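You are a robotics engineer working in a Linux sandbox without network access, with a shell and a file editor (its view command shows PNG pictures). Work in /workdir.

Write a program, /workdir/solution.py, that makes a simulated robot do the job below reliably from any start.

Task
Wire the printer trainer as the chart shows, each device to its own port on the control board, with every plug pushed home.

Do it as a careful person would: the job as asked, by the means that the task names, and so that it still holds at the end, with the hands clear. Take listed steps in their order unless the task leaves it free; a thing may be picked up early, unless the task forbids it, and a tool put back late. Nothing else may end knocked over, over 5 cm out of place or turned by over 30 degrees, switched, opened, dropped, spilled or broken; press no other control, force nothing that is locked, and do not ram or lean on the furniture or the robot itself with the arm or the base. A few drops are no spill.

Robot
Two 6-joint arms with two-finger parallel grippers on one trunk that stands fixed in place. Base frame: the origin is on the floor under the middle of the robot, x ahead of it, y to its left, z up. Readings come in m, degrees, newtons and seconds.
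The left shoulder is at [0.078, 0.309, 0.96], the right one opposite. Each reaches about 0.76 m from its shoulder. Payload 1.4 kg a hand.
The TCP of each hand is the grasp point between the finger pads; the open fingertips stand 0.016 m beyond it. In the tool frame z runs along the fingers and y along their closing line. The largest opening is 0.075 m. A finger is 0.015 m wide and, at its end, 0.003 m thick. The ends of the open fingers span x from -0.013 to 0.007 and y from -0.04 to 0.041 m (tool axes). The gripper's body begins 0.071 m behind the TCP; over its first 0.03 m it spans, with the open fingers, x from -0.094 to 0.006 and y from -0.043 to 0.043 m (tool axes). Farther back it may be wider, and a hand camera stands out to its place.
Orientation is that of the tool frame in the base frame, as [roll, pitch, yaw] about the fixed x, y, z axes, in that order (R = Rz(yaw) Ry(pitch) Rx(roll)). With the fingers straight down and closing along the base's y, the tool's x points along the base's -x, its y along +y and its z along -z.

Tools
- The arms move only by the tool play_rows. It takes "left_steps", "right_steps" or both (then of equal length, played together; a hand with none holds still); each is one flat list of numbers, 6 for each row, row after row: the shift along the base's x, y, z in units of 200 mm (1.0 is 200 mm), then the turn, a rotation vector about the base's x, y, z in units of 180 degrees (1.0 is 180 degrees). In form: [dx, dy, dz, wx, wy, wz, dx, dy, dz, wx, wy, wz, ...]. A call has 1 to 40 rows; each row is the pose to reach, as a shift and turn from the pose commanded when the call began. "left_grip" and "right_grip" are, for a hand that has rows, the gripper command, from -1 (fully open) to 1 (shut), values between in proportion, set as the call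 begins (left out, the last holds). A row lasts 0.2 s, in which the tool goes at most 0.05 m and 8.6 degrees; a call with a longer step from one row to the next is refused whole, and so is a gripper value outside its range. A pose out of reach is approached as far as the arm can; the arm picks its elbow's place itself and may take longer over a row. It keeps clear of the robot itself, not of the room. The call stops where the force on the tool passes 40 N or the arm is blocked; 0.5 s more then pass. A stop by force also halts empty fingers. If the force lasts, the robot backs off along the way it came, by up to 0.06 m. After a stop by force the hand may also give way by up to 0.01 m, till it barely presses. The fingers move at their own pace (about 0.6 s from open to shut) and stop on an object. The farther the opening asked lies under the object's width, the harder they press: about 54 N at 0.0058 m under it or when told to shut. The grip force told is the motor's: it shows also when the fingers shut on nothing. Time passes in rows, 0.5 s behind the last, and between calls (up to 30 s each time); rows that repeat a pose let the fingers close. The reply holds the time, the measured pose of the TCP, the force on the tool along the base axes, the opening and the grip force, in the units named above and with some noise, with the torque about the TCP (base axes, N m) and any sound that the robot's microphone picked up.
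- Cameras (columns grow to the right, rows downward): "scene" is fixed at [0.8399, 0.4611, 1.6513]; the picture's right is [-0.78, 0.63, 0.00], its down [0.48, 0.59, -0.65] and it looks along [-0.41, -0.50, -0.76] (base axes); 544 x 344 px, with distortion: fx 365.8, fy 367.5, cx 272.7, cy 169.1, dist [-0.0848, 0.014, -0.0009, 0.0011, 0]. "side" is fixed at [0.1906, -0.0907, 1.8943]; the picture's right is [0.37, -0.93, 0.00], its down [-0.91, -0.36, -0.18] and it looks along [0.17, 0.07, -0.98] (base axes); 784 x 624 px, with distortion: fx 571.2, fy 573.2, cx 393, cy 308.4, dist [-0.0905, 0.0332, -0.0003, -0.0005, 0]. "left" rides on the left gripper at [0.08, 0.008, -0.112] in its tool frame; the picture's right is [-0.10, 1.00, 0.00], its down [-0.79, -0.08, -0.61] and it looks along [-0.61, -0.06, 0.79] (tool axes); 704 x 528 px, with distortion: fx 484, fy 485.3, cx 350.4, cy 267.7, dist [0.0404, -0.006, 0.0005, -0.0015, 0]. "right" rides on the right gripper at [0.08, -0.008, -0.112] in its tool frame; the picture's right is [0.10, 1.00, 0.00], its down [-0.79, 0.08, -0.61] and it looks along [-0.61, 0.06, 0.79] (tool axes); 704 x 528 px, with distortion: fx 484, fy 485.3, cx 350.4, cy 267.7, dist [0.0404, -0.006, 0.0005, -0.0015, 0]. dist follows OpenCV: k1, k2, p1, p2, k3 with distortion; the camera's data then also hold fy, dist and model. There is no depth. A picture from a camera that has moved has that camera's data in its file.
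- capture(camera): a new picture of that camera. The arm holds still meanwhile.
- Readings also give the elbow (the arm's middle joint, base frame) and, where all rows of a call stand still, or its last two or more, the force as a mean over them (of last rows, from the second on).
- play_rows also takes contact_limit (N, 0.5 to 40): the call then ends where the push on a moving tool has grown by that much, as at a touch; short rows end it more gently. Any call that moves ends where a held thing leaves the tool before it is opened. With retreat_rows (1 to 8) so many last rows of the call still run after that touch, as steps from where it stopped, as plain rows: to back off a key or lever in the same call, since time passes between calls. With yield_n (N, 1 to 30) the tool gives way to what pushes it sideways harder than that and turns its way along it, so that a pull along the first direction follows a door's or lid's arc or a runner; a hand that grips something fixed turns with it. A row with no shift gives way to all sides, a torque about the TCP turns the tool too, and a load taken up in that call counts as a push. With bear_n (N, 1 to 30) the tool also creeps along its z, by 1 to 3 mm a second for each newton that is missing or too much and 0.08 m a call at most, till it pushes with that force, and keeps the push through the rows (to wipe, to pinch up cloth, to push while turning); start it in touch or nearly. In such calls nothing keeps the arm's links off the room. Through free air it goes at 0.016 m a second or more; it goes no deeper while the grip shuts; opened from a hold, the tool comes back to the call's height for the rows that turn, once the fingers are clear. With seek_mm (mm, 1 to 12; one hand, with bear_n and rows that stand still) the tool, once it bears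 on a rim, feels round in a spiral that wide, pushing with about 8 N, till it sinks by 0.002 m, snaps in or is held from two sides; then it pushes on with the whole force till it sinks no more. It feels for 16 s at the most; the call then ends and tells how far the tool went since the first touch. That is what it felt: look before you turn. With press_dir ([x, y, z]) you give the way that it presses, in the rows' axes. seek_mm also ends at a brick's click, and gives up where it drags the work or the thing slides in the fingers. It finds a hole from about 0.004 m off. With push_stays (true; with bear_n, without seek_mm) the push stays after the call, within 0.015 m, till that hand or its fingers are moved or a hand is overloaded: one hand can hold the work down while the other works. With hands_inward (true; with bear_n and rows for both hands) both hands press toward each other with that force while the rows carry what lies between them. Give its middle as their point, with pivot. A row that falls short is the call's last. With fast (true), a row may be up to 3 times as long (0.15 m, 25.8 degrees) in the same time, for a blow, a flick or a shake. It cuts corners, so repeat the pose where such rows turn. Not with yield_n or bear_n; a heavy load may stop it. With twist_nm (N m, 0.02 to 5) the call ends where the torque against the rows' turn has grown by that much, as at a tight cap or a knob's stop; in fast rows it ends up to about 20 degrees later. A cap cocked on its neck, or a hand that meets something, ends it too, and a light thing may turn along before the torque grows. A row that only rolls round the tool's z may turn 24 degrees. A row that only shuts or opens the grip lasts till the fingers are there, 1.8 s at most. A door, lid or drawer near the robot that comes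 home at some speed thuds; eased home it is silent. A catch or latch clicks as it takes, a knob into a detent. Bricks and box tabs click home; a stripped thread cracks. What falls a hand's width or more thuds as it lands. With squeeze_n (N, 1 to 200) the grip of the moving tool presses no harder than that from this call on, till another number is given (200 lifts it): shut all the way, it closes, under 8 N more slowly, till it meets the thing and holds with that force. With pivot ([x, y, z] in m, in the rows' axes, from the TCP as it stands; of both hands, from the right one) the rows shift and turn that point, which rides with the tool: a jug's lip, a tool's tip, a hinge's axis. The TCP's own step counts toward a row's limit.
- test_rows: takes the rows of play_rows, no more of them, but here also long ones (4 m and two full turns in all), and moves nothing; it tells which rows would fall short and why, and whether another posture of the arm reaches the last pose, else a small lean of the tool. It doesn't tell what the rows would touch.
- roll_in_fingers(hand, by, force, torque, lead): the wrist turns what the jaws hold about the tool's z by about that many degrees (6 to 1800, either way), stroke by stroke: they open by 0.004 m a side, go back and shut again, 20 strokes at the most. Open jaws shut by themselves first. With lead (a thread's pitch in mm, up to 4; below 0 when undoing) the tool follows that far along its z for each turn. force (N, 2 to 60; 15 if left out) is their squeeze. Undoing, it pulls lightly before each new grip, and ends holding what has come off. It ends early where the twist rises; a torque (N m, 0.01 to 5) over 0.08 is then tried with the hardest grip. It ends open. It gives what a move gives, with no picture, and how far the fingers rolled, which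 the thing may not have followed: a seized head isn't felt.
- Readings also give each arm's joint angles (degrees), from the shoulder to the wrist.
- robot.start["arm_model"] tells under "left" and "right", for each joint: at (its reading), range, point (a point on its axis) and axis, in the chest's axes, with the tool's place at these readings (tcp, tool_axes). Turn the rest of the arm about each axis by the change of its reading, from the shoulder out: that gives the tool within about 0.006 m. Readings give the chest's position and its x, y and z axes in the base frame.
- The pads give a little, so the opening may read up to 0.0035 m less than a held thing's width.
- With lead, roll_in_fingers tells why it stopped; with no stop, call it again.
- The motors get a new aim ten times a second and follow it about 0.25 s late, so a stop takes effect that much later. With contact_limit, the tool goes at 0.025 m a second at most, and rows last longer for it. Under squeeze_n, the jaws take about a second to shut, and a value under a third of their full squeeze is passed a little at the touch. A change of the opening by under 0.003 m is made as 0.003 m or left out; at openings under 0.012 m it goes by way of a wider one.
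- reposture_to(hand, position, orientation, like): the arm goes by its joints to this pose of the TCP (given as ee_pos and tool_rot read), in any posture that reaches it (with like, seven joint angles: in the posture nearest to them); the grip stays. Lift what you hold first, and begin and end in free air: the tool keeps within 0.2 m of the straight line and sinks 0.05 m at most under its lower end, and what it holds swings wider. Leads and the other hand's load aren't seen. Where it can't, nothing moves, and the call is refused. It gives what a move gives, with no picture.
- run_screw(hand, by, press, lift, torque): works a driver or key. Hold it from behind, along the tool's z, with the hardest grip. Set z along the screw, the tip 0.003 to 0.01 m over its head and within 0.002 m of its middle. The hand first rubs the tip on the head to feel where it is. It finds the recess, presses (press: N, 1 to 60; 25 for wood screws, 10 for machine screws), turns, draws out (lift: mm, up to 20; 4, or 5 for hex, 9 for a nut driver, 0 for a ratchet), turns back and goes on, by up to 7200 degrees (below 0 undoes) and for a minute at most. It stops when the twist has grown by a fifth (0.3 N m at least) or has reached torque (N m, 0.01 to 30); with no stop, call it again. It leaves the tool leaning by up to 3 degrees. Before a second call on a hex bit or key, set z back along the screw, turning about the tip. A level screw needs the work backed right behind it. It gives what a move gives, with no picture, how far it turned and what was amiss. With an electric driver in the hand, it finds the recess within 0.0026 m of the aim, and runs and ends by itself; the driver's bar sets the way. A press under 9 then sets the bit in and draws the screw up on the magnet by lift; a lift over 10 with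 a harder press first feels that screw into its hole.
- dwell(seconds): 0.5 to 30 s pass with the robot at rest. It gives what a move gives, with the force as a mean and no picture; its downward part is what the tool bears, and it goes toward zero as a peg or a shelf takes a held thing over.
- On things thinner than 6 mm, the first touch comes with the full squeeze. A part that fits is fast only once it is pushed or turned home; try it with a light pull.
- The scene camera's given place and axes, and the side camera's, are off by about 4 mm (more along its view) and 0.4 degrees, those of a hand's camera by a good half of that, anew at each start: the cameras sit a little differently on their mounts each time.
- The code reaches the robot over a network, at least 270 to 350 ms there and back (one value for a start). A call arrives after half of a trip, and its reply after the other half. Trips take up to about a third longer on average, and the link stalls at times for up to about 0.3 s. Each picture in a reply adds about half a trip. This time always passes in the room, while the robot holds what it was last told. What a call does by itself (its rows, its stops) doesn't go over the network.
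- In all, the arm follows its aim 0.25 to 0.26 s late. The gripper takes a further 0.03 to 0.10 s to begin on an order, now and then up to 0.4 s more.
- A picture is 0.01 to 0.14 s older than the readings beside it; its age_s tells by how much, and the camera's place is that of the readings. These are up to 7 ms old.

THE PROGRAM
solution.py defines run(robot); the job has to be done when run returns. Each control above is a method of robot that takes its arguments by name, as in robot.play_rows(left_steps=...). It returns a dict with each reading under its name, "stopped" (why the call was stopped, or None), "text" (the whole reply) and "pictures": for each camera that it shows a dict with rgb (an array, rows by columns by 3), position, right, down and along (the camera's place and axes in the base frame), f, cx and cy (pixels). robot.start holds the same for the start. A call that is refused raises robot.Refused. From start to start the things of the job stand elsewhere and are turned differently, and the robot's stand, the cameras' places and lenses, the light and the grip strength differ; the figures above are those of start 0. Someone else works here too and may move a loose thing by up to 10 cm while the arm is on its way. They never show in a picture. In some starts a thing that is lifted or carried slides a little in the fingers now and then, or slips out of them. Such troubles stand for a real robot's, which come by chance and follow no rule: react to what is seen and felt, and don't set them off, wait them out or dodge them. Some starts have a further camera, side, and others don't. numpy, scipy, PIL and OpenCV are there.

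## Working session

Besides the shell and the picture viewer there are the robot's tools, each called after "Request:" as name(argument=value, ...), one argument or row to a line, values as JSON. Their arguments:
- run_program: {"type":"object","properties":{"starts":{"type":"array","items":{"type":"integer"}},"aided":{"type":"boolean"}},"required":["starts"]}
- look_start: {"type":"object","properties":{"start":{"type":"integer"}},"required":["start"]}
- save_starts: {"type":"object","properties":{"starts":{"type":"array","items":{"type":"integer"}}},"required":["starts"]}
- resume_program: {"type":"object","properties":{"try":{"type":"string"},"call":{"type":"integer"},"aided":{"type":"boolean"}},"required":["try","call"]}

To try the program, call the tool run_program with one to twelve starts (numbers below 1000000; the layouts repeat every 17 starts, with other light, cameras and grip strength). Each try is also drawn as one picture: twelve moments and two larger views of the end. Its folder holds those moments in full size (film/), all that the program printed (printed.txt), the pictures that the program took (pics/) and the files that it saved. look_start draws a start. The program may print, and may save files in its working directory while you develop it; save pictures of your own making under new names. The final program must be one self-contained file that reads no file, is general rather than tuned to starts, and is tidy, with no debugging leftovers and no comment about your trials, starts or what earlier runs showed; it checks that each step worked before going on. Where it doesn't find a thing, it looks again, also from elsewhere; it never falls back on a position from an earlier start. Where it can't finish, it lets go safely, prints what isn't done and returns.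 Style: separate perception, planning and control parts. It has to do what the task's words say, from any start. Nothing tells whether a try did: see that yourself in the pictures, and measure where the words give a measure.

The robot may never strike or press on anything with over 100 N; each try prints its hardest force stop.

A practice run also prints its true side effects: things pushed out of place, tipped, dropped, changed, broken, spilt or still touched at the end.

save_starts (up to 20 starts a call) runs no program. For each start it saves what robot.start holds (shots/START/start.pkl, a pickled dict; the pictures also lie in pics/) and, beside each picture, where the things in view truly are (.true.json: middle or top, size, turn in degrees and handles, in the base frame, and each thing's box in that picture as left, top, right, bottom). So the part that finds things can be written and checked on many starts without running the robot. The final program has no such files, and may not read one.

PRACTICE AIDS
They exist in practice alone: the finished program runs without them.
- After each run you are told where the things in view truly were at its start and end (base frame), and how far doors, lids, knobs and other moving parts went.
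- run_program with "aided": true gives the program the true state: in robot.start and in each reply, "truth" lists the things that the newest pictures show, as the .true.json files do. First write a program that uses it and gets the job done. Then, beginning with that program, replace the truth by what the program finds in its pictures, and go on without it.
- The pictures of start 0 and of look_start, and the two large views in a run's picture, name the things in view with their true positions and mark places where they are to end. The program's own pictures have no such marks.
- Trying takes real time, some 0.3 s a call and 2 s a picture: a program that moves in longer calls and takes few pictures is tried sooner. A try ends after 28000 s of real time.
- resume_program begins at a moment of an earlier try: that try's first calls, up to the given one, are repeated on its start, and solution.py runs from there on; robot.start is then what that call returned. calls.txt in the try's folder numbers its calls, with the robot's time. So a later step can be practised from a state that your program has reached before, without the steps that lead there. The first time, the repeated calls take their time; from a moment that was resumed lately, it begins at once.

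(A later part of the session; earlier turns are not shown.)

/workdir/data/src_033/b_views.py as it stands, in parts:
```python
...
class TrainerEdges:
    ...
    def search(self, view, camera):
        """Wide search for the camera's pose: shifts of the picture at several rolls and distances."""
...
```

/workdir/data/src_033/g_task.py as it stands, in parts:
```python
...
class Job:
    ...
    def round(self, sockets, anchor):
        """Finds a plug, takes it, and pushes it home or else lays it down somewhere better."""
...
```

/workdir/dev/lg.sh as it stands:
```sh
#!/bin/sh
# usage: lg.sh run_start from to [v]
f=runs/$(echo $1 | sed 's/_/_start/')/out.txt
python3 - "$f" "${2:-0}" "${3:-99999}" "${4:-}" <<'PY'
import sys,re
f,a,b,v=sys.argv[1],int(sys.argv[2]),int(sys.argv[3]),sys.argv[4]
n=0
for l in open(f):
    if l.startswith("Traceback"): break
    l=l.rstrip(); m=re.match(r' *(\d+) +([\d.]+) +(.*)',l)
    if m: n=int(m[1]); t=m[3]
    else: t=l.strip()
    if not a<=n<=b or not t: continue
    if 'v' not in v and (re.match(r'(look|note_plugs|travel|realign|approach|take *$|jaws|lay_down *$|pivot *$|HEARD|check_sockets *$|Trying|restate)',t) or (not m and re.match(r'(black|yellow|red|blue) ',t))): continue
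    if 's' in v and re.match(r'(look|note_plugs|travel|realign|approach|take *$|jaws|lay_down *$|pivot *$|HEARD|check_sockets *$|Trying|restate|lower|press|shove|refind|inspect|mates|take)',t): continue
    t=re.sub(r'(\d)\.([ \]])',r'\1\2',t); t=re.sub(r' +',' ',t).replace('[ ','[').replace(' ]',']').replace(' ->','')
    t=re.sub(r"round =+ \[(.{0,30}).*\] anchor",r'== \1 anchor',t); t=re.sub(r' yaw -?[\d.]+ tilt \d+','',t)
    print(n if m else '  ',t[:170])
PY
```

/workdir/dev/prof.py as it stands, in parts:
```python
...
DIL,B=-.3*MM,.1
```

View /workdir/pics/m1.png

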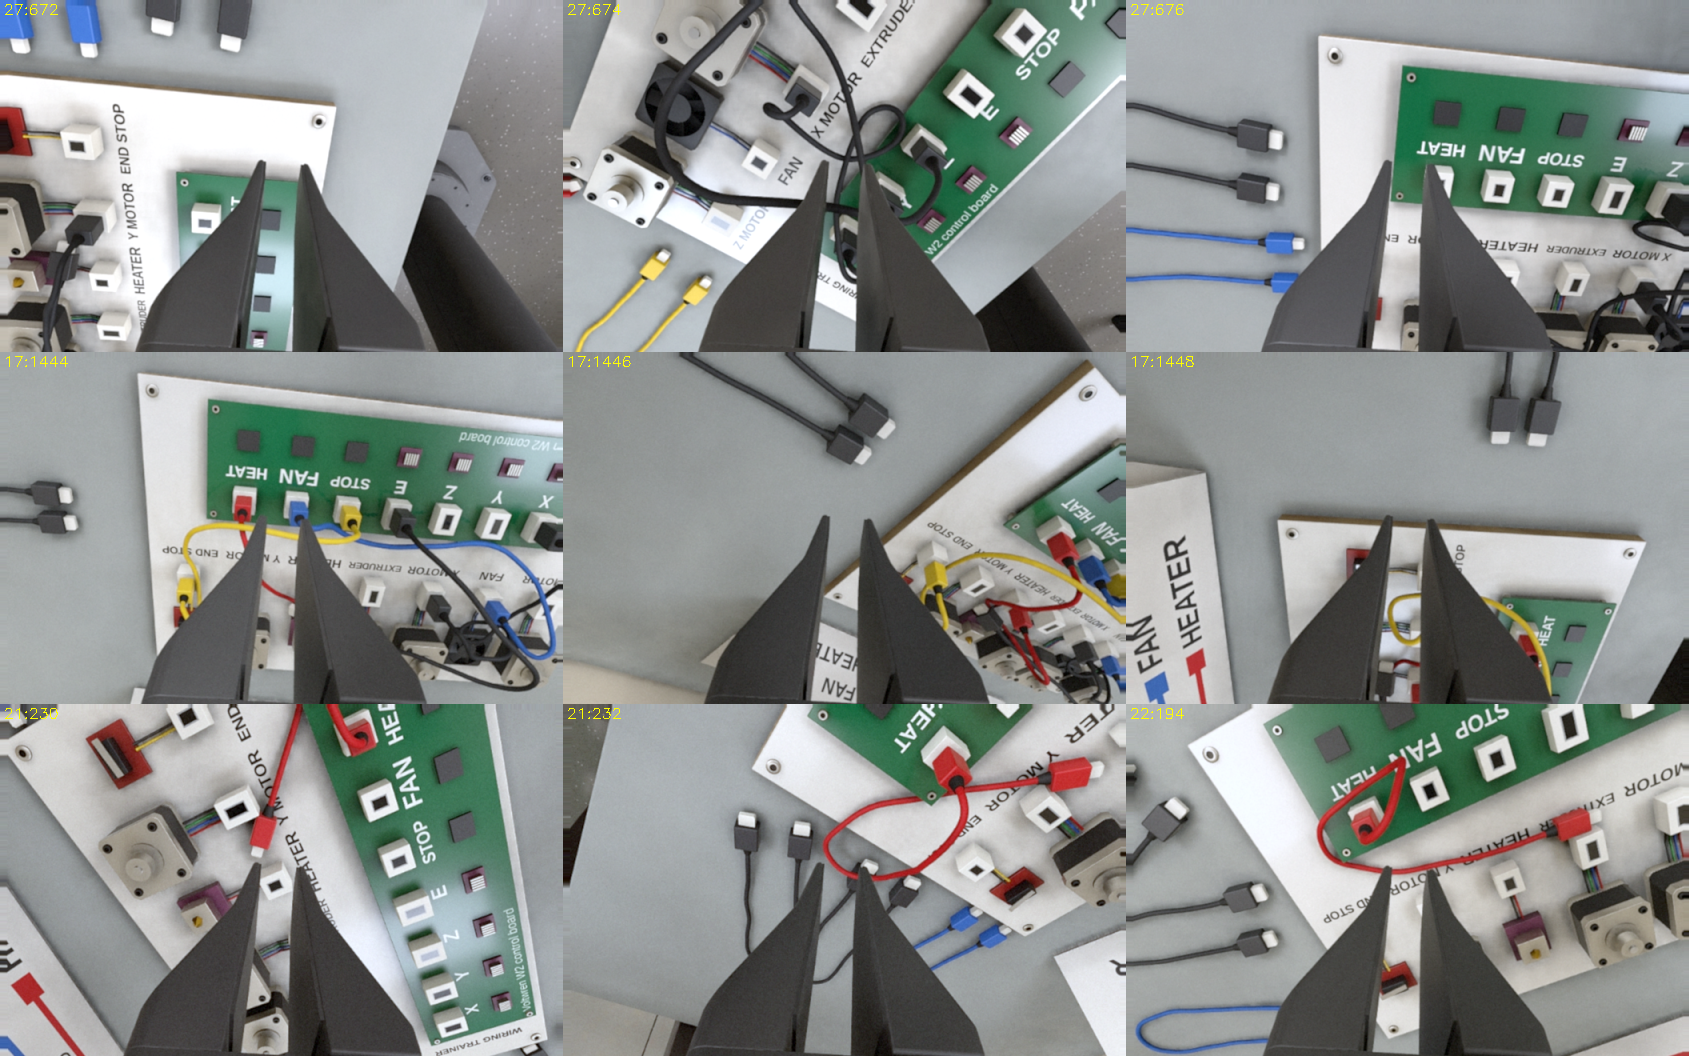

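```bash
cd /workdir && cat > dev/ins.py <<'EOF'
import sys,re,glob
for f in sorted(glob.glob('/workdir/runs/'+sys.argv[1]+'_start*/out.txt')):
    st=re.search(r'start(\d+)',f)[1]; hold=''; row=''
    for l in open(f):
        m=re.match(r' *(\d+) +([\d.]+) +(.*)',l)
        if not m:
            if '>>' in l and row: row+=' STOP'
            continue
        s=re.sub(r' +',' ',m[3]).replace('[ ','[').replace(' ]',']').replace('. ',' ').replace('.]',']')
        if s.startswith('inspect'): hold=re.search(r'hold (.*?) q',s)[1]; e=re.search(r'\[err (\[.*?\])',s); hold+=' '+(e[1] if e else '')
        if s.startswith('enter'):
            row='%s:%s %s %s'%(st,m[1],hold,re.sub(r' yaw.*','',s[9:]).replace('True ',''))
            if 'False' in s: print(row); row=''
        elif row and s.startswith('press ->'): row+=' p'+s.split()[2]
        elif row and s.startswith('HEARD'): row+=' '+s[6:]
        elif row and s.startswith('push_home'):
            if 'MISS' in s or 'STOP' in row: print(row,s[13:].replace(' yaw',' y').replace(' tilt',' t'))
            row=''
EOF
python3 dev/ins.py 033 | cut -c1-200 | awk 'NR%1==0' | head -90
```

```text
17:430 [-1.5 -0.2 15.4] 34.1 side G  FAN [2 -1.1 -1.7] TRUE none p12 STOP snap SNAP TRUE none
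17:627 [-4.6 -0.3 15.2] 25.3 G [-0.1 0.9 0.6] port STOP [0.6 -2 -1.6] TRUE [-1 -1 7] p12 p28 p3 p2 p12 snap p28 SNAP TRUE [0 -0 -0] y 0 t 1
17:918 [0.4 -0.3 18.6] 19.2 G [0.3 -0.6 1.6] END STOP [0.9 -2.4 -1.9] TRUE [0 0 6] p12 snap p28 SNAP TRUE [0 0 -0] y 0 t 1
17:1261 [1.1 -0.4 10.9] 27.8 side G [0.9 0.2 0] X MOTOR [-0.5 -2.4 -1.4] TRUE [-3 -1 8] p12 STOP p2 p12 STOP MISS TRUE [0 -0 7] y 0 t 6
18:87 [-8.2 0.1 17.2] 14.1 G [0.4 -0 0.7] port X False [-6.1 -17.7 -7.8] TRUE [-9 -22 -1]
18:871 [-3.8 -0 22.1] 30.5 side G [0.1 -0.4 0.6] Y MOTOR [-1.1 -1.1 0.6] TRUE [-3 -1 7] p12 STOP p2 p12 STOP MISS TRUE [-1 -1 7] y 0 t 7
18:904 [-7.6 -0 16.6] 35.8 side G [-0 -0.2 0.8] Y MOTOR [-1.3 0.1 0.8] TRUE [-2 -1 7] p12 STOP MISS TRUE [-2 -1 7] y 0 t 0
18:930 [-9.2 -0 19.4] 33.9 side G [2.9 0.8 -0.3] Y MOTOR [4 -0.4 -1.5] TRUE [0 0 7] p12 STOP snap SNAP TRUE [0 0 -0] y 0 t 2
18:1083 [-1.7 0.1 15.1] 38.5 G [0.3 0.8 1.2] EXTRUDER [0.1 1.7 -1.5] TRUE [0 1 6] p12 STOP snap SNAP TRUE [0 0 -0] y 0 t 2
18:1141 [-6.9 0.5 18.6] 19.9 G [0.2 0.1 0.3] port Z [-1.3 3.6 -1.1] TRUE [0 2 6] p12 STOP snap SNAP TRUE [0 0 -0] y 0 t 0
18:1367 [2.6 0.4 12.6] 34.8 G [0.8 0.5 1] port STOP [-0.5 -0.4 -2.1] TRUE [0 1 5] STOP snap SNAP TRUE [0 1 -0] y 1 t 4
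19:160 [-1.2 -0.1 20.9] 17.8 G [-0.1 -0.4 0.8] X MOTOR [1.8 0.4 -2.4] TRUE [2 -0 8] p12 p28 p3 p2 p12 p28 p3 MISS TRUE [5 1 7] y -1 t 1
21:96 [-11 0.3 20.8] 15.7 G  port HEAT [2.2 3 -1.2] TRUE none p12 p28 MISS TRUE none
21:198 [-11.7 0.4 14.3] 24.5 side G  port HEAT False [-12.6 2.8 -0.3] TRUE none
21:412 [-7.6 -0 16.7] 23.1 G  HEATER [2.3 1.3 0.3] TRUE none p12 p28 p3 MISS TRUE none
21:513 [-4.7 0.1 18.3] 12.7 G  port FAN [2.3 -0.9 0] TRUE none p12 p28 p3 MISS TRUE none
21:653 [-10.1 -0.2 22.4] 12.9 G [0.2 0.8 0.1] port STOP [-0.6 2.8 -2.4] TRUE [0 -0 6] p12 snap p28 SNAP TRUE [0 -0 -0] y 1 t 1
21:761 [-6.7 -0.1 19.7] 21.3 side G [-1 -0.4 1.1] END STOP [-2.1 -0.8 -2.3] TRUE [-1 -1 6] p12 snap p28 SNAP TRUE [-1 -0 -0] y 0 t 2
21:819 [-9.1 0.2 16.6] 14.4 G [-0.1 0.1 -0.3] port X [2.6 -3.2 -0.2] TRUE [3 -5 8] p12 p28 p3 MISS TRUE [3 -5 8] y 0 t 2
21:1006 [-8.6 0.4 18.8] 15.0 G [0.6 1.7 -1.2] port Y [-3 1.5 -1.4] TRUE [-1 -2 7] p12 p28 p3 p2 p12 MISS TRUE [9 -0 8] y -1 t 4
22:462 [-6.3 -0.2 12.2] 27.2 side G  HEATER [1.1 -1.7 -1.5] TRUE none p12 STOP snap SNAP TRUE none
22:797 [-5.8 -0.3 17.8] 27.8 G [-0.3 0.4 0.7] port STOP [1.4 0.8 -2.8] TRUE [0 0 5] p12 snap p28 SNAP TRUE [0 0 -0] y -1 t 0
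22:888 [-6.4 -0.2 15.7] 19.5 G [-0.3 0.1 1.4] END STOP [1.1 -0.1 -2.6] TRUE [0 -1 6] p12 snap p28 SNAP TRUE [0 -1 -0] y -1 t 2
22:1147 [-7.1 0.1 16.8] 22.4 G [-0.4 -0.6 0.3] port X [-1.4 -1.5 -3.1] TRUE [0 0 6] p12 STOP snap SNAP TRUE [0 0 -0] y 1 t 0
23:530 [-6.1 -0.5 17.3] 33.2 G [0.2 -0.6 0.6] port STOP [-0.4 -1.6 -2] TRUE [0 0 6] p12 STOP snap SNAP TRUE [0 0 -0] y 0 t 0
23:629 [4.2 0.2 11.9] 30.3 G [0.2 -1.6 2.3] END STOP [-1.5 -1.3 -2.3] TRUE [0 1 6] p12 STOP snap SNAP TRUE [0 1 -0] y 0 t 3
23:824 [-8.2 -0.4 16.9] 15.0 G [-0.7 0.2 0.5] port Y False [0.6 -6.1 -1.1] TRUE [2 -5 8]
23:839 [-8 -0 16.1] 12.9 G [-0 -0.3 1.5] port Y False [8.4 -2.9 1.3] TRUE [6 -7 7]
23:1088 [-2.2 -0.9 24.5] 23.7 side G [-0.1 -0.5 1] Z MOTOR [-2.1 -1.4 -0.8] TRUE [-2 -1 7] p12 p28 p3 MISS TRUE [-2 -1 7] y 0 t 2
23:1104 [-2.1 -0.7 24.4] 24.1 side G [0.6 -0.8 0.7] Z MOTOR [-2.6 -1.2 -0.5] TRUE [-2 -1 7] p12 p28 p3 MISS TRUE [-2 -1 7] y 0 t 2
23:1188 [-6.3 0 18.9] 16.1 side G [0.7 -0.7 1.7] Z MOTOR [-1.5 -1.6 -0.1] TRUE [-2 -1 7] p12 p28 p3 MISS TRUE [-2 -1 7] y 1 t 2
24:480 [-1.6 -0.5 14.6] 34.9 side G  FAN [-0.1 -0.1 -2.1] TRUE none p12 STOP snap SNAP TRUE none
24:657 [-1.9 -0.4 21] 30.9 G [0 1.4 -0.2] port STOP [4.3 1.6 -2.1] TRUE [6 -3 8] p12 p28 p3 MISS TRUE [6 -3 8] y -1 t 1
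24:770 [-9 -0.3 17.3] 8.6 G [-0.4 -0.5 1.7] port STOP [3.9 -0.5 -0.5] TRUE [5 -1 8] p12 p28 p3 MISS TRUE [5 -2 8] y -1 t 1
24:787 [-8.9 -0.1 17.2] 9.8 G [-0.2 -0.6 1.7] port STOP [3.3 -0.6 -0.8] TRUE [5 -2 8] p12 p28 p3 MISS TRUE [5 -2 8] y -1 t 1
24:813 [-9.6 -0.1 17.9] 8.3 G [-0.5 -0.1 1.1] port STOP False [4.5 -1 -1.4] TRUE [6 -2 8]
24:836 [-9.4 -0.4 18.2] 10.8 G [-0.3 0.1 0.4] port STOP [-0.2 1.2 -1.3] TRUE [2 2 8] p12 p28 p3 p2 p12 snap p28 SNAP TRUE [0 1 -0] y 0 t 6
24:957 [-9.9 -0.4 12.4] 24.7 G [-0.3 -0.8 1.5] END STOP [-0.7 1.5 -2.2] TRUE [0 1 6] p12 snap p28 SNAP TRUE [0 1 -0] y -1 t 3
24:1115 [-8.5 -0.2 12.2] 24.3 G [0.1 -1 2] X MOTOR [-2.2 4.1 -3] TRUE [0 2 6] p12 STOP snap SNAP TRUE [0 1 -0] y -1 t 4
25:128 [-11.6 0.2 21.1] 10.6 G  port HEAT [-0.3 -0.2 -0.4] TRUE none p12 p28 p3 MISS TRUE none
25:147 [-11.6 0.1 21] 11.0 G  port HEAT [1.8 -3.4 -0.6] TRUE none p12 p28 MISS TRUE none
25:594 [-9.4 -0.1 15.1] 22.1 G [-0 0.4 -0.2] port STOP [-1.2 -2 -0.6] TRUE [-1 -3 7] p12 p28 p3 MISS TRUE [-1 -3 7] y 0 t 1
25:611 [-9.4 0.2 15.1] 22.1 G [0.5 0.3 -0.3] port STOP [2.9 -4.1 -0.6] TRUE [3 -6 8] p12 p28 p3 MISS TRUE [3 -6 8] y 0 t 1
25:638 [-9.6 0 15.5] 22.4 G [0.1 -0.5 -0.3] port STOP [-1.2 -0.8 -3.6] TRUE [0 -0 5] p12 snap p28 SNAP TRUE [0 -0 -0] y 0 t 0
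25:873 [-7.1 0.2 16.1] 33.9 G [-0.2 0.4 0.5] END STOP [-1.2 -1.2 -2.2] TRUE [0 0 5] p12 snap p28 SNAP TRUE [0 0 -0] y -2 t 1
25:1283 [-8.1 -0.3 16.3] 27.2 G [0.1 1.2 0.2] port X [4 -1.7 -0.3] TRUE [5 -6 7] p12 p28 p3 MISS TRUE [5 -6 8] y -1 t 0
25:1300 [-8.1 -0 16.4] 26.4 G [0.2 0.5 0.3] port X [-1.5 0.8 -0.6] TRUE [-1 -2 8] p12 p28 p3 MISS TRUE [-1 -2 8] y 0 t 1
25:1326 [-8.4 0.2 16.9] 26.7 G [-0.4 1 -0.5] port Y [3.6 -2.7 -0.3] TRUE [3 -6 8] p12 p28 p3 MISS TRUE [3 -6 8] y -1 t 1
25:1347 [-8.5 0 16.8] 27.4 G [0.3 1 0.2] port Z [1.1 -0.6 -0.3] TRUE [1 -3 8] p12 p28 p3 MISS TRUE [1 -3 8] y 0 t 2
25:1374 [-8.5 0.1 17.4] 24.1 G [0.5 0.9 -0.3] port E [1.8 -2.1 -0.7] TRUE [2 -5 8] p12 p28 p3 MISS TRUE [2 -5 8] y 0 t 3
25:1394 [-8.6 0.1 17.4] 23.7 G [0.6 1.2 -0.3] port E [2.5 -3.2 -1.2] TRUE [2 -6 8] p12 p28 p3 p2 p12 MISS TRUE [13 -5 7] y 0 t 4
25:1426 [-8.5 0.1 17.4] 23.6 G [-0.4 1.3 -0.8] port Z [3.8 -1.8 -1.1] TRUE [4 -5 8] p12 p28 p3 p2 p12 MISS TRUE [7 -4 8] y -1 t 4
25:1452 [-8.6 0.1 17.4] 23.3 G [0.4 1.1 -1] port Y [2.2 -3.2 -1] TRUE [2 -6 8] p12 p28 p3 MISS TRUE [3 -6 8] y 0 t 4
27:336 [-7 0.3 19.4] 22.7 G [0.3 1.2 -0.4] port Y [1.3 -4.3 -2] TRUE [2 -5 8] p12 p28 p3 p2 p12 MISS TRUE [14 -3 8] y 0 t 3
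27:533 [-8.2 0.3 19.8] 15.8 G [0.3 0.7 0.6] Y MOTOR [1.1 -0.2 -1.3] TRUE [2 0 8] p12 p28 p3 p2 p12 p28 p3 MISS TRUE [2 0 8] y -1 t 0
27:611 [-5.8 0.2 17.3] 24.8 G [0.1 -0.3 1.1] port E [2.4 0.4 -1] TRUE [3 0 8] p12 p28 p3 MISS TRUE [3 0 8] y -1 t 1
27:628 [-5.8 0.2 17.3] 25.2 G [0.2 0.2 0.5] port E [4.2 -1.4 -1.1] TRUE [5 -2 8] p12 p28 p3 p2 p12 p28 p3 MISS TRUE [6 -2 8] y -1 t 1
28:121 [-6.7 -0.4 21.1] 10.8 G  port HEAT [1.5 0.5 -1.6] TRUE none p12 p28 p3 p2 p12 MISS TRUE none
28:144 [-7.1 -0.4 21.1] 9.2 G  port HEAT [2.8 0.2 -1.3] TRUE none p12 p28 p3 p2 p12 MISS TRUE none
28:178 [-6.6 -0.1 19.4] 9.3 G  port HEAT [3.7 2.5 0.6] TRUE none p12 p28 p3 MISS TRUE none
28:242 [-2 0.1 14.5] 13.6 G  port HEAT [2 0.7 1.3] TRUE none p12 p28 p3 MISS TRUE none
28:261 [-1.9 -0.1 14.3] 14.6 G  port HEAT [2.9 1.3 1.3] TRUE none p12 p28 p3 MISS TRUE none
28:290 [-3.7 -0.1 17.1] 15.9 G  port HEAT [1.9 -0.1 0.6] TRUE none p12 p28 p3 MISS TRUE none
28:313 [-3.9 0.5 17.2] 14.8 G  port HEAT [3.3 -2.5 -0.9] TRUE none p12 p28 p3 MISS TRUE none
28:690 [-6.2 -0 20.1] 16.3 G [-0.1 0.6 0.5] port STOP [-0.9 2.3 -3.6] TRUE [0 0 5] p12 snap p28 SNAP TRUE [0 0 -0] y 0 t 1
28:780 [-6.2 0 23.5] 25.6 G [0.2 0.2 0] END STOP [-0.7 2.8 -2.9] TRUE [0 1 6] p12 snap p28 SNAP TRUE [0 0 -0] y 0 t 3
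28:979 [-13.4 0.2 18.4] 23.5 side G [2.3 0.7 -0.6] X MOTOR [0.7 -1 -0.2] TRUE [-2 -1 7] p12 STOP p2 p12 STOP MISS TRUE [0 -1 7] y 0 t 5
28:1002 [-13.4 -0 18.4] 23.4 side G [2.8 0.8 -1] X MOTOR [0.4 -0.3 -1] TRUE [-2 -1 7] p12 STOP p2 p12 STOP MISS TRUE [-3 -1 7] y 0 t 6
28:1089 [-9.2 -0 15.4] 21.4 G [0.1 0.2 1.2] port E [-3.2 -2.6 -0.2] TRUE [-3 -5 8] p12 p28 p3 MISS TRUE [-3 -5 8] y -1 t 0
28:1106 [-9.2 0.3 15.5] 20.8 G [0.1 0.8 0.6] port E [2.6 -0 -0.4] TRUE [3 -1 8] p12 p28 p3 MISS TRUE [3 -1 8] y -1 t 0
28:1278 [-7 -0 17.2] 12.5 G [0.3 -0.4 1.8] port E False [6.7 4.9 0.1] TRUE [8 3 8]
28:1296 [-7.5 0.1 17.7] 11.7 G [-0.4 0.5 1.1] port E [-1.3 -4.1 -0.4] TRUE [0 -6 8] p12 p28 p3 MISS TRUE [0 -6 8] y -1 t 1
28:1538 [-9.6 -0.2 13.9] 16.4 G [-0.2 -0.7 1.5] port Y False [-2.3 16.4 -10.9] TRUE [-2 13 -5]
28:1556 [-9.6 -0.2 13.9] 15.2 G [0.2 -0.6 0.9] port Y False [-0.1 5.2 -0.2] TRUE [2 8 8]
28:1578 [-10.1 -0.3 14.7] 16.8 G [-0.2 -0.8 0.6] port Y False [-2.8 15.7 -11.6] TRUE [-3 13 -5]
30:222 [-8.2 0.3 21.3] 6.6 side G  HEATER [-1.7 1.1 -0.5] TRUE none p12 p28 p3 MISS TRUE none
30:544 [-4.3 0.8 13.5] 15.8 G [-0.9 0.6 0] port STOP [2.1 -2.5 -0.4] TRUE [2 -1 8] p12 p28 p3 MISS TRUE [2 -1 8] y 0 t 1
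30:561 [-4.2 0.3 13.5] 16.4 G [0.3 1 0.4] port STOP [-0.2 -1.2 -3.3] TRUE [0 -0 5] p12 snap p28 SNAP TRUE [0 -0 -0] y 0 t 0
30:648 [-6.7 -0.2 16.5] 14.4 G [0.5 0.2 -0.1] END STOP [1.3 -1.4 -2.1] TRUE [0 -1 6] p12 snap p28 SNAP TRUE [0 -1 -0] y 0 t 2
30:996 [-4.9 0.3 11.6] 30.7 G [0.6 -0.9 0.7] Y MOTOR [1.8 1.2 -3.1] TRUE [0 0 4] STOP snap SNAP TRUE [0 0 -0] y 1 t 1
30:1097 [-9.1 0.5 11.3] 29.6 G [-0.3 0.6 1] port Z False [4.7 -2.9 -0.3] TRUE [4 -1 8]
30:1114 [-9.9 0.6 12.2] 29.2 G [-0.3 1 0] port Z False [4.9 -1.1 -0.6] TRUE [5 -1 8]
33:304 [-10.5 -0.5 10.4] 18.2 side G [-0.2 -1 0.9] X MOTOR [0.8 -0.6 -1.9] TRUE [0 0 6] p12 STOP snap SNAP TRUE [0 0 -0] y 0 t 1
33:363 [-7.8 -0.3 15.7] 21.2 G [0.1 0.2 0.3] port Y [-0.6 -1.5 -2.5] TRUE [0 0 6] p12 STOP snap SNAP TRUE [0 0 -0] y 0 t 1
33:425 [-6.2 0.1 15.9] 28.6 G [0.4 0.2 0.7] Y MOTOR [2.4 1.3 -0.4] TRUE [2 -1 8] p12 STOP p2 p12 STOP MISS TRUE [3 0 8] y -2 t 6
33:810 [-6.7 0.2 15.3] 13.0 G [-0.5 0.1 0.4] EXTRUDER [0.8 -1.5 -0.7] TRUE [1 -3 7] p12 STOP p2 p12 STOP MISS TRUE [1 -2 8] y -1 t 2
33:831 [-6.7 -0.5 15.2] 13.8 G [0.5 -0 1.2] EXTRUDER [0.5 -2.1 -1.2] TRUE [0 -2 7] p12 STOP p2 p12 STOP MISS TRUE [0 -2 8] y 0 t 1
33:864 [-10.2 0.3 20] 16.1 G [1 4.1 -4.3] EXTRUDER [-3.9 0.1 -4] TRUE [-5 -5 8] p12 STOP MISS TRUE [-5 -5 8] y 0 t 2
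33:886 [-10.2 0.6 20] 15.9 G [-0.1 4.2 -4.6] EXTRUDER [-3.9 0.4 -4.4] TRUE [-5 -4 8] p12 STOP MISS TRUE [-4 -4 8] y 0 t 2
33:1207 [-7.4 -0.3 18.4] 9.7 G [0.6 0.5 1] port STOP [2 -0.7 -2.5] TRUE [0 0 6] p12 snap p28 SNAP TRUE [0 0 -0] y -1 t 0
```

```bash
cd /workdir && sh dev/lg.sh 033_25 1272 1380 | grep -E "inspect|lower|press 3|shove|enter" | cut -c1-150; sh dev/lg.sh 033_33 1195 1207 | grep -E "inspect|lower|press 3|shove|enter" | cut -c1-150;  sh dev/lg.sh 033_17 1045 1058 | grep -E "inspect|lower|press 3|shove|enter" | cut -c1-150
```

```text
1273 inspect hold [-8.1 0.4 16.3] 27.1 G q42.06 tip [-12.7 183.8 12.9] gap 16.1 [err [-0.9 1 0.4]]
1277 inspect hold [-8.1 -0.3 16.3] 27.2 G q43.33 tip [-52.1 115.5 39.4] gap 16.1 [err [0.1 1.2 0.2]]
1280 lower off [-0.2 0.8 -1] F [0.8 0.5 2.4]
1281 press 3 tip [-57.7 121.3 33.4]
1282 shove 5.2 off [-0.4 -0.1 4.4] [90 -27 0] F [-0.8 -0.7 12.4]
1283 enter port X True [4 -1.7 -0.3] TRUE [5 -6 7]
1286 press 3 tip [-51.8 118.4 34.5]
1293 inspect hold [-8.1 -0 16.4] 26.4 G q42.79 tip [-49.2 113.3 41.3] gap 16.1 [err [0.2 0.5 0.3]]
1297 lower off [-0.8 -1 -0.9] F [-1.5 -1.2 1.9]
1298 press 3 tip [-58.7 120.3 33.4]
1299 shove 5.2 off [-4.5 3.2 4.2] [90 -27 1] F [-0.6 -2.1 11.2]
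1300 enter port X True [-1.5 0.8 -0.6] TRUE [-1 -2 8]
1303 press 3 tip [-56.7 120.1 34.1]
1309 shove 0.0 off [-1.5 -0.8 15.1] [90 -27 1] F [-2.3 -2.3 12]
1311 inspect hold [-8.5 0.1 16.9] 26.2 G q45.39 tip [-15.8 128.1 11.7] gap 16.1 [err [-0.7 1 0.7]]
1315 shove 0.0 off [2.5 -0.8 3] [90 -27 -0] F [4.6 1.3 -2.2]
1320 inspect hold [-8.4 0.2 16.9] 26.7 G q42.56 tip [-50.7 75.4 40.7] gap 16.1 [err [-0.4 1 -0.5]]
1323 lower off [0.3 0.7 -0.3] F [-0.2 -1.3 1]
1324 press 3 tip [-57.8 80.1 33.1]
1325 shove 5.2 off [-0.7 -0.1 4.8] [90 -27 0] F [-1.2 -1.3 10.9]
1326 enter port Y True [3.6 -2.7 -0.3] TRUE [3 -6 8]
1329 press 3 tip [-52.5 77.1 34.4]
1336 shove 0.0 off [0.7 0.9 1.6] [90 -26 -1] F [4.7 2.2 -2.9]
1341 inspect hold [-8.5 0 16.8] 27.4 G q43.59 tip [-50 33.3 42.3] gap 16.1 [err [0.3 1 0.2]]
1344 lower off [-1.2 0.5 -1.7] F [-0.4 -0.3 4.4]
1345 press 3 tip [-57.8 40.8 33.5]
1346 shove 5.2 off [-2.7 1.4 4.4] [90 -28 1] F [-5.2 -1.6 9.2]
1347 enter port Z True [1.1 -0.6 -0.3] TRUE [1 -3 8]
1350 press 3 tip [-54.9 39.2 34.5]
1356 shove 0.0 off [-0.6 -0.5 14.6] [90 -28 2] F [-2 -0.5 12.4]
1358 inspect hold [-8.7 -0 17.1] 26.1 G q41.50 tip [-14.7 39.3 11.8] gap 16.1 [err [-0.3 1 -0.2]]
1362 shove 0.0 off [-1.6 -1 0.3] [90 -26 1] F [-5 0.4 0.4]
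1367 inspect hold [-8.5 0.1 17.4] 24.1 G q43.88 tip [-50.8 -5.1 39.7] gap 16.1 [err [0.5 0.9 -0.3]]
1371 lower off [-1.3 -0.4 -1.4] F [-1 -1.3 1.5]
1372 press 3 tip [-59.3 -0 32.6]
1373 shove 5.2 off [-0.7 0.9 4.9] [90 -24 1] F [-4.4 -0.8 6.4]
1374 enter port E True [1.8 -2.1 -0.7] TRUE [2 -5 8]
1377 press 3 tip [-54.1 -1.7 34.1]
1195 inspect hold [-7.5 -0.1 18.5] 9.0 G q42.12 tip [-109.6 -215.3 0.4] gap 11.9 [err [0.2 -0.4 0.9]]
1200 inspect hold [-7.4 -0.3 18.4] 9.7 G q39.83 tip [-52.5 -45 43.3] gap 11.9 [err [0.6 0.5 1]]
1204 lower off [-1 -0.3 -1.9] F [-0.6 -0.1 4.4]
1205 press 3 tip [-57.6 -38.6 32.6]
1206 shove 5.2 off [-0.5 0.9 3.1] [90 -10 0] F [-3.1 -2 7.8]
1207 enter port STOP True [2 -0.7 -2.5] TRUE [0 0 6]
1047 inspect hold [-7.9 -0.3 16.5] 12.1 G q43.13 tip [-52.1 117.5 42.8] gap 15.9 [err [0.2 0 1.4]]
1051 lower off [0.1 0.8 0.3] F [-1.6 -1.8 1.2]
1052 press 3 tip [-58.7 120.4 32.5]
1053 shove 5.2 off [-1.5 1.4 3.6] [90 -12 -1] F [7.2 3.2 4.9]
1054 enter port X True [2.2 -1.3 -2.2] TRUE [0 0 6]
```

```bash
cd /workdir && cat > dev/ins2.py <<'EOF'
import sys,re,glob,numpy as np
V=lambda s:np.array(s.split(),float)
rows=[]
for f in sorted(glob.glob('/workdir/runs/'+sys.argv[1]+'_start*/out.txt')):
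    st=re.search(r'start(\d+)',f)[1]; r=None
    for l in open(f):
        m=re.match(r' *(\d+) +([\d.]+) +(.*)',l)
        if not m: continue
        s=m[3]; B=re.findall(r'\[([^\[\]]*)\]',s)
        if s.startswith('inspect ->'): th=float(re.search(r'\] (-?[\d.]+)',s)[1]); side='side' in s; err=V(B[2]) if 'err' in s else np.zeros(3)
        if s.startswith('lower ->'): low=V(B[0]); F0=V(B[1]); pr=None
        if s.startswith('press -> 3') and pr is None: pr=V(B[0])
        if s.startswith('shove ->'): sh=V(B[0]); hd=V(B[1])[0]; F=V(B[2])
        if s.startswith('enter ->'):
            name=s[9:].split(' True')[0].split(' False')[0]; tip=V(B[0]); r=dict(id='%s:%s'%(st,m[1]),name=name,th=th,side=side,err=err,low=low,F0=F0,pr=pr,sh=sh,hd=hd,F=F,tip=tip,true=V(B[1]) if len(B)>1 else None,ok=False); rows.append(r)
        if s.startswith('push_home') and 'SNAP' in s: r['ok']=True
for ok in (1,0):
  for side in (0,1):
    R=[r for r in rows if r['ok']==ok and r['side']==side]; print('ok',ok,'side',side,len(R))
    def way(r):
        h=np.radians(r['hd']); a=np.round([np.cos(h),np.sin(h)]); b=np.array([-a[1],a[0]]); b*=np.sign(b@[-1,-.1]); return np.array([a,b])
    for k,fn in dict(err=lambda r:np.r_[way(r)@r['err'][:2],r['err'][2]],low=lambda r:np.r_[way(r)@r['low'][:2],r['low'][2]],off=lambda r:way(r)@(r['tip']-r['sh'])[:2],przrel=lambda r:[r['pr'][2]-(34.75 if 'port' in r['name'] else 28.8)],tipz=lambda r:[r['tip'][2]],Fz=lambda r:[r['F0'][2],r['F'][2]],th=lambda r:[r['th']]).items():
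        A=np.array([fn(r) for r in R]); print('   %-7s'%k,' | '.join(' '.join('%5.1f'%x for x in np.percentile(A[:,i],[10,25,50,75,90])) for i in range(A.shape[1])))
EOF
python3 dev/ins2.py 033
```

```text
ok 1 side 0 96
   err      -0.4   0.0   0.1   0.5   0.8 |  -0.5  -0.2   0.0   0.1   0.3 |  -0.1   0.0   0.3   0.9   1.4
   low      -0.8  -0.5   0.1   0.7   1.3 |  -0.8  -0.2   0.6   1.2   1.6 |  -2.1  -1.6  -1.0  -0.1   1.7
   off      -2.6  -1.1   0.3   1.4   2.8 |  -3.0  -2.0  -1.0   0.4   0.9
   przrel   -3.2  -2.9  -2.2  -1.9  -1.5
   tipz     -3.6  -3.0  -2.5  -2.0  -1.8
   Fz        1.2   1.7   2.2   3.0   3.7 |   4.7   5.5   6.8   7.7   8.4
   th       11.4  14.1  20.0  24.2  30.3
ok 1 side 1 17
   err      -0.5  -0.2   0.0   0.0   0.8 |  -0.0   0.0   0.0   0.3   0.3 |   0.0   0.0   0.0   0.8   1.1
   low      -1.3  -1.2  -0.3  -0.1   0.6 |  -0.9  -0.4  -0.1   0.5   1.4 |  -2.5  -1.8  -1.5  -1.0  -0.4
   off      -3.0  -2.3  -1.6  -0.8   0.5 |  -0.6  -0.1   0.4   0.7   1.0
   przrel   -3.5  -2.9  -2.6  -2.5  -1.7
   tipz     -2.3  -2.1  -1.9  -1.5  -1.3
   Fz        1.2   1.7   2.6   3.7   4.0 |   3.9   4.9   5.5   6.4   8.5
   th       13.4  18.2  22.8  28.7  34.4
ok 0 side 0 51
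   err      -0.2   0.0   0.2   0.9   1.2 |  -0.5  -0.2   0.0   0.2   0.4 |  -0.5  -0.1   0.0   0.8   1.2
   low      -1.2  -0.8   0.0   0.8   1.5 |  -1.8  -0.6   0.6   1.4   2.2 |  -2.4  -2.0  -1.4   0.2   1.5
   off      -4.0  -3.2  -2.4  -0.8   1.5 |  -5.9  -4.5  -3.0  -2.2   0.6
   przrel   -2.8  -2.5  -1.9  -1.3  -0.6
   tipz     -2.4  -1.2  -0.6  -0.3   0.3
   Fz        0.9   1.6   2.4   3.2   4.4 |   5.7   6.8   8.6  10.1  11.1
   th       10.6  13.3  15.9  23.5  27.2
ok 0 side 1 10
   err      -0.0   0.0   0.3   0.8   2.3 |  -0.7  -0.2   0.1   0.5   0.7 |  -0.6   0.0   0.3   0.8   1.1
   low      -1.6  -1.1  -0.8  -0.5  -0.2 |  -0.6  -0.0   0.4   0.9   2.1 |  -3.0  -2.1  -1.6  -1.0   0.3
   off      -3.8  -3.6  -2.8  -2.1  -1.7 |  -1.2  -0.3   0.5   1.1   2.3
   przrel   -3.7  -3.4  -2.5  -2.1  -1.8
   tipz     -1.0  -0.7  -0.4  -0.1   0.6
   Fz        1.6   2.0   2.4   3.7   3.9 |   4.4   5.4   8.5   9.9  10.2
   th       15.2  23.4  23.9  27.0  31.0
```

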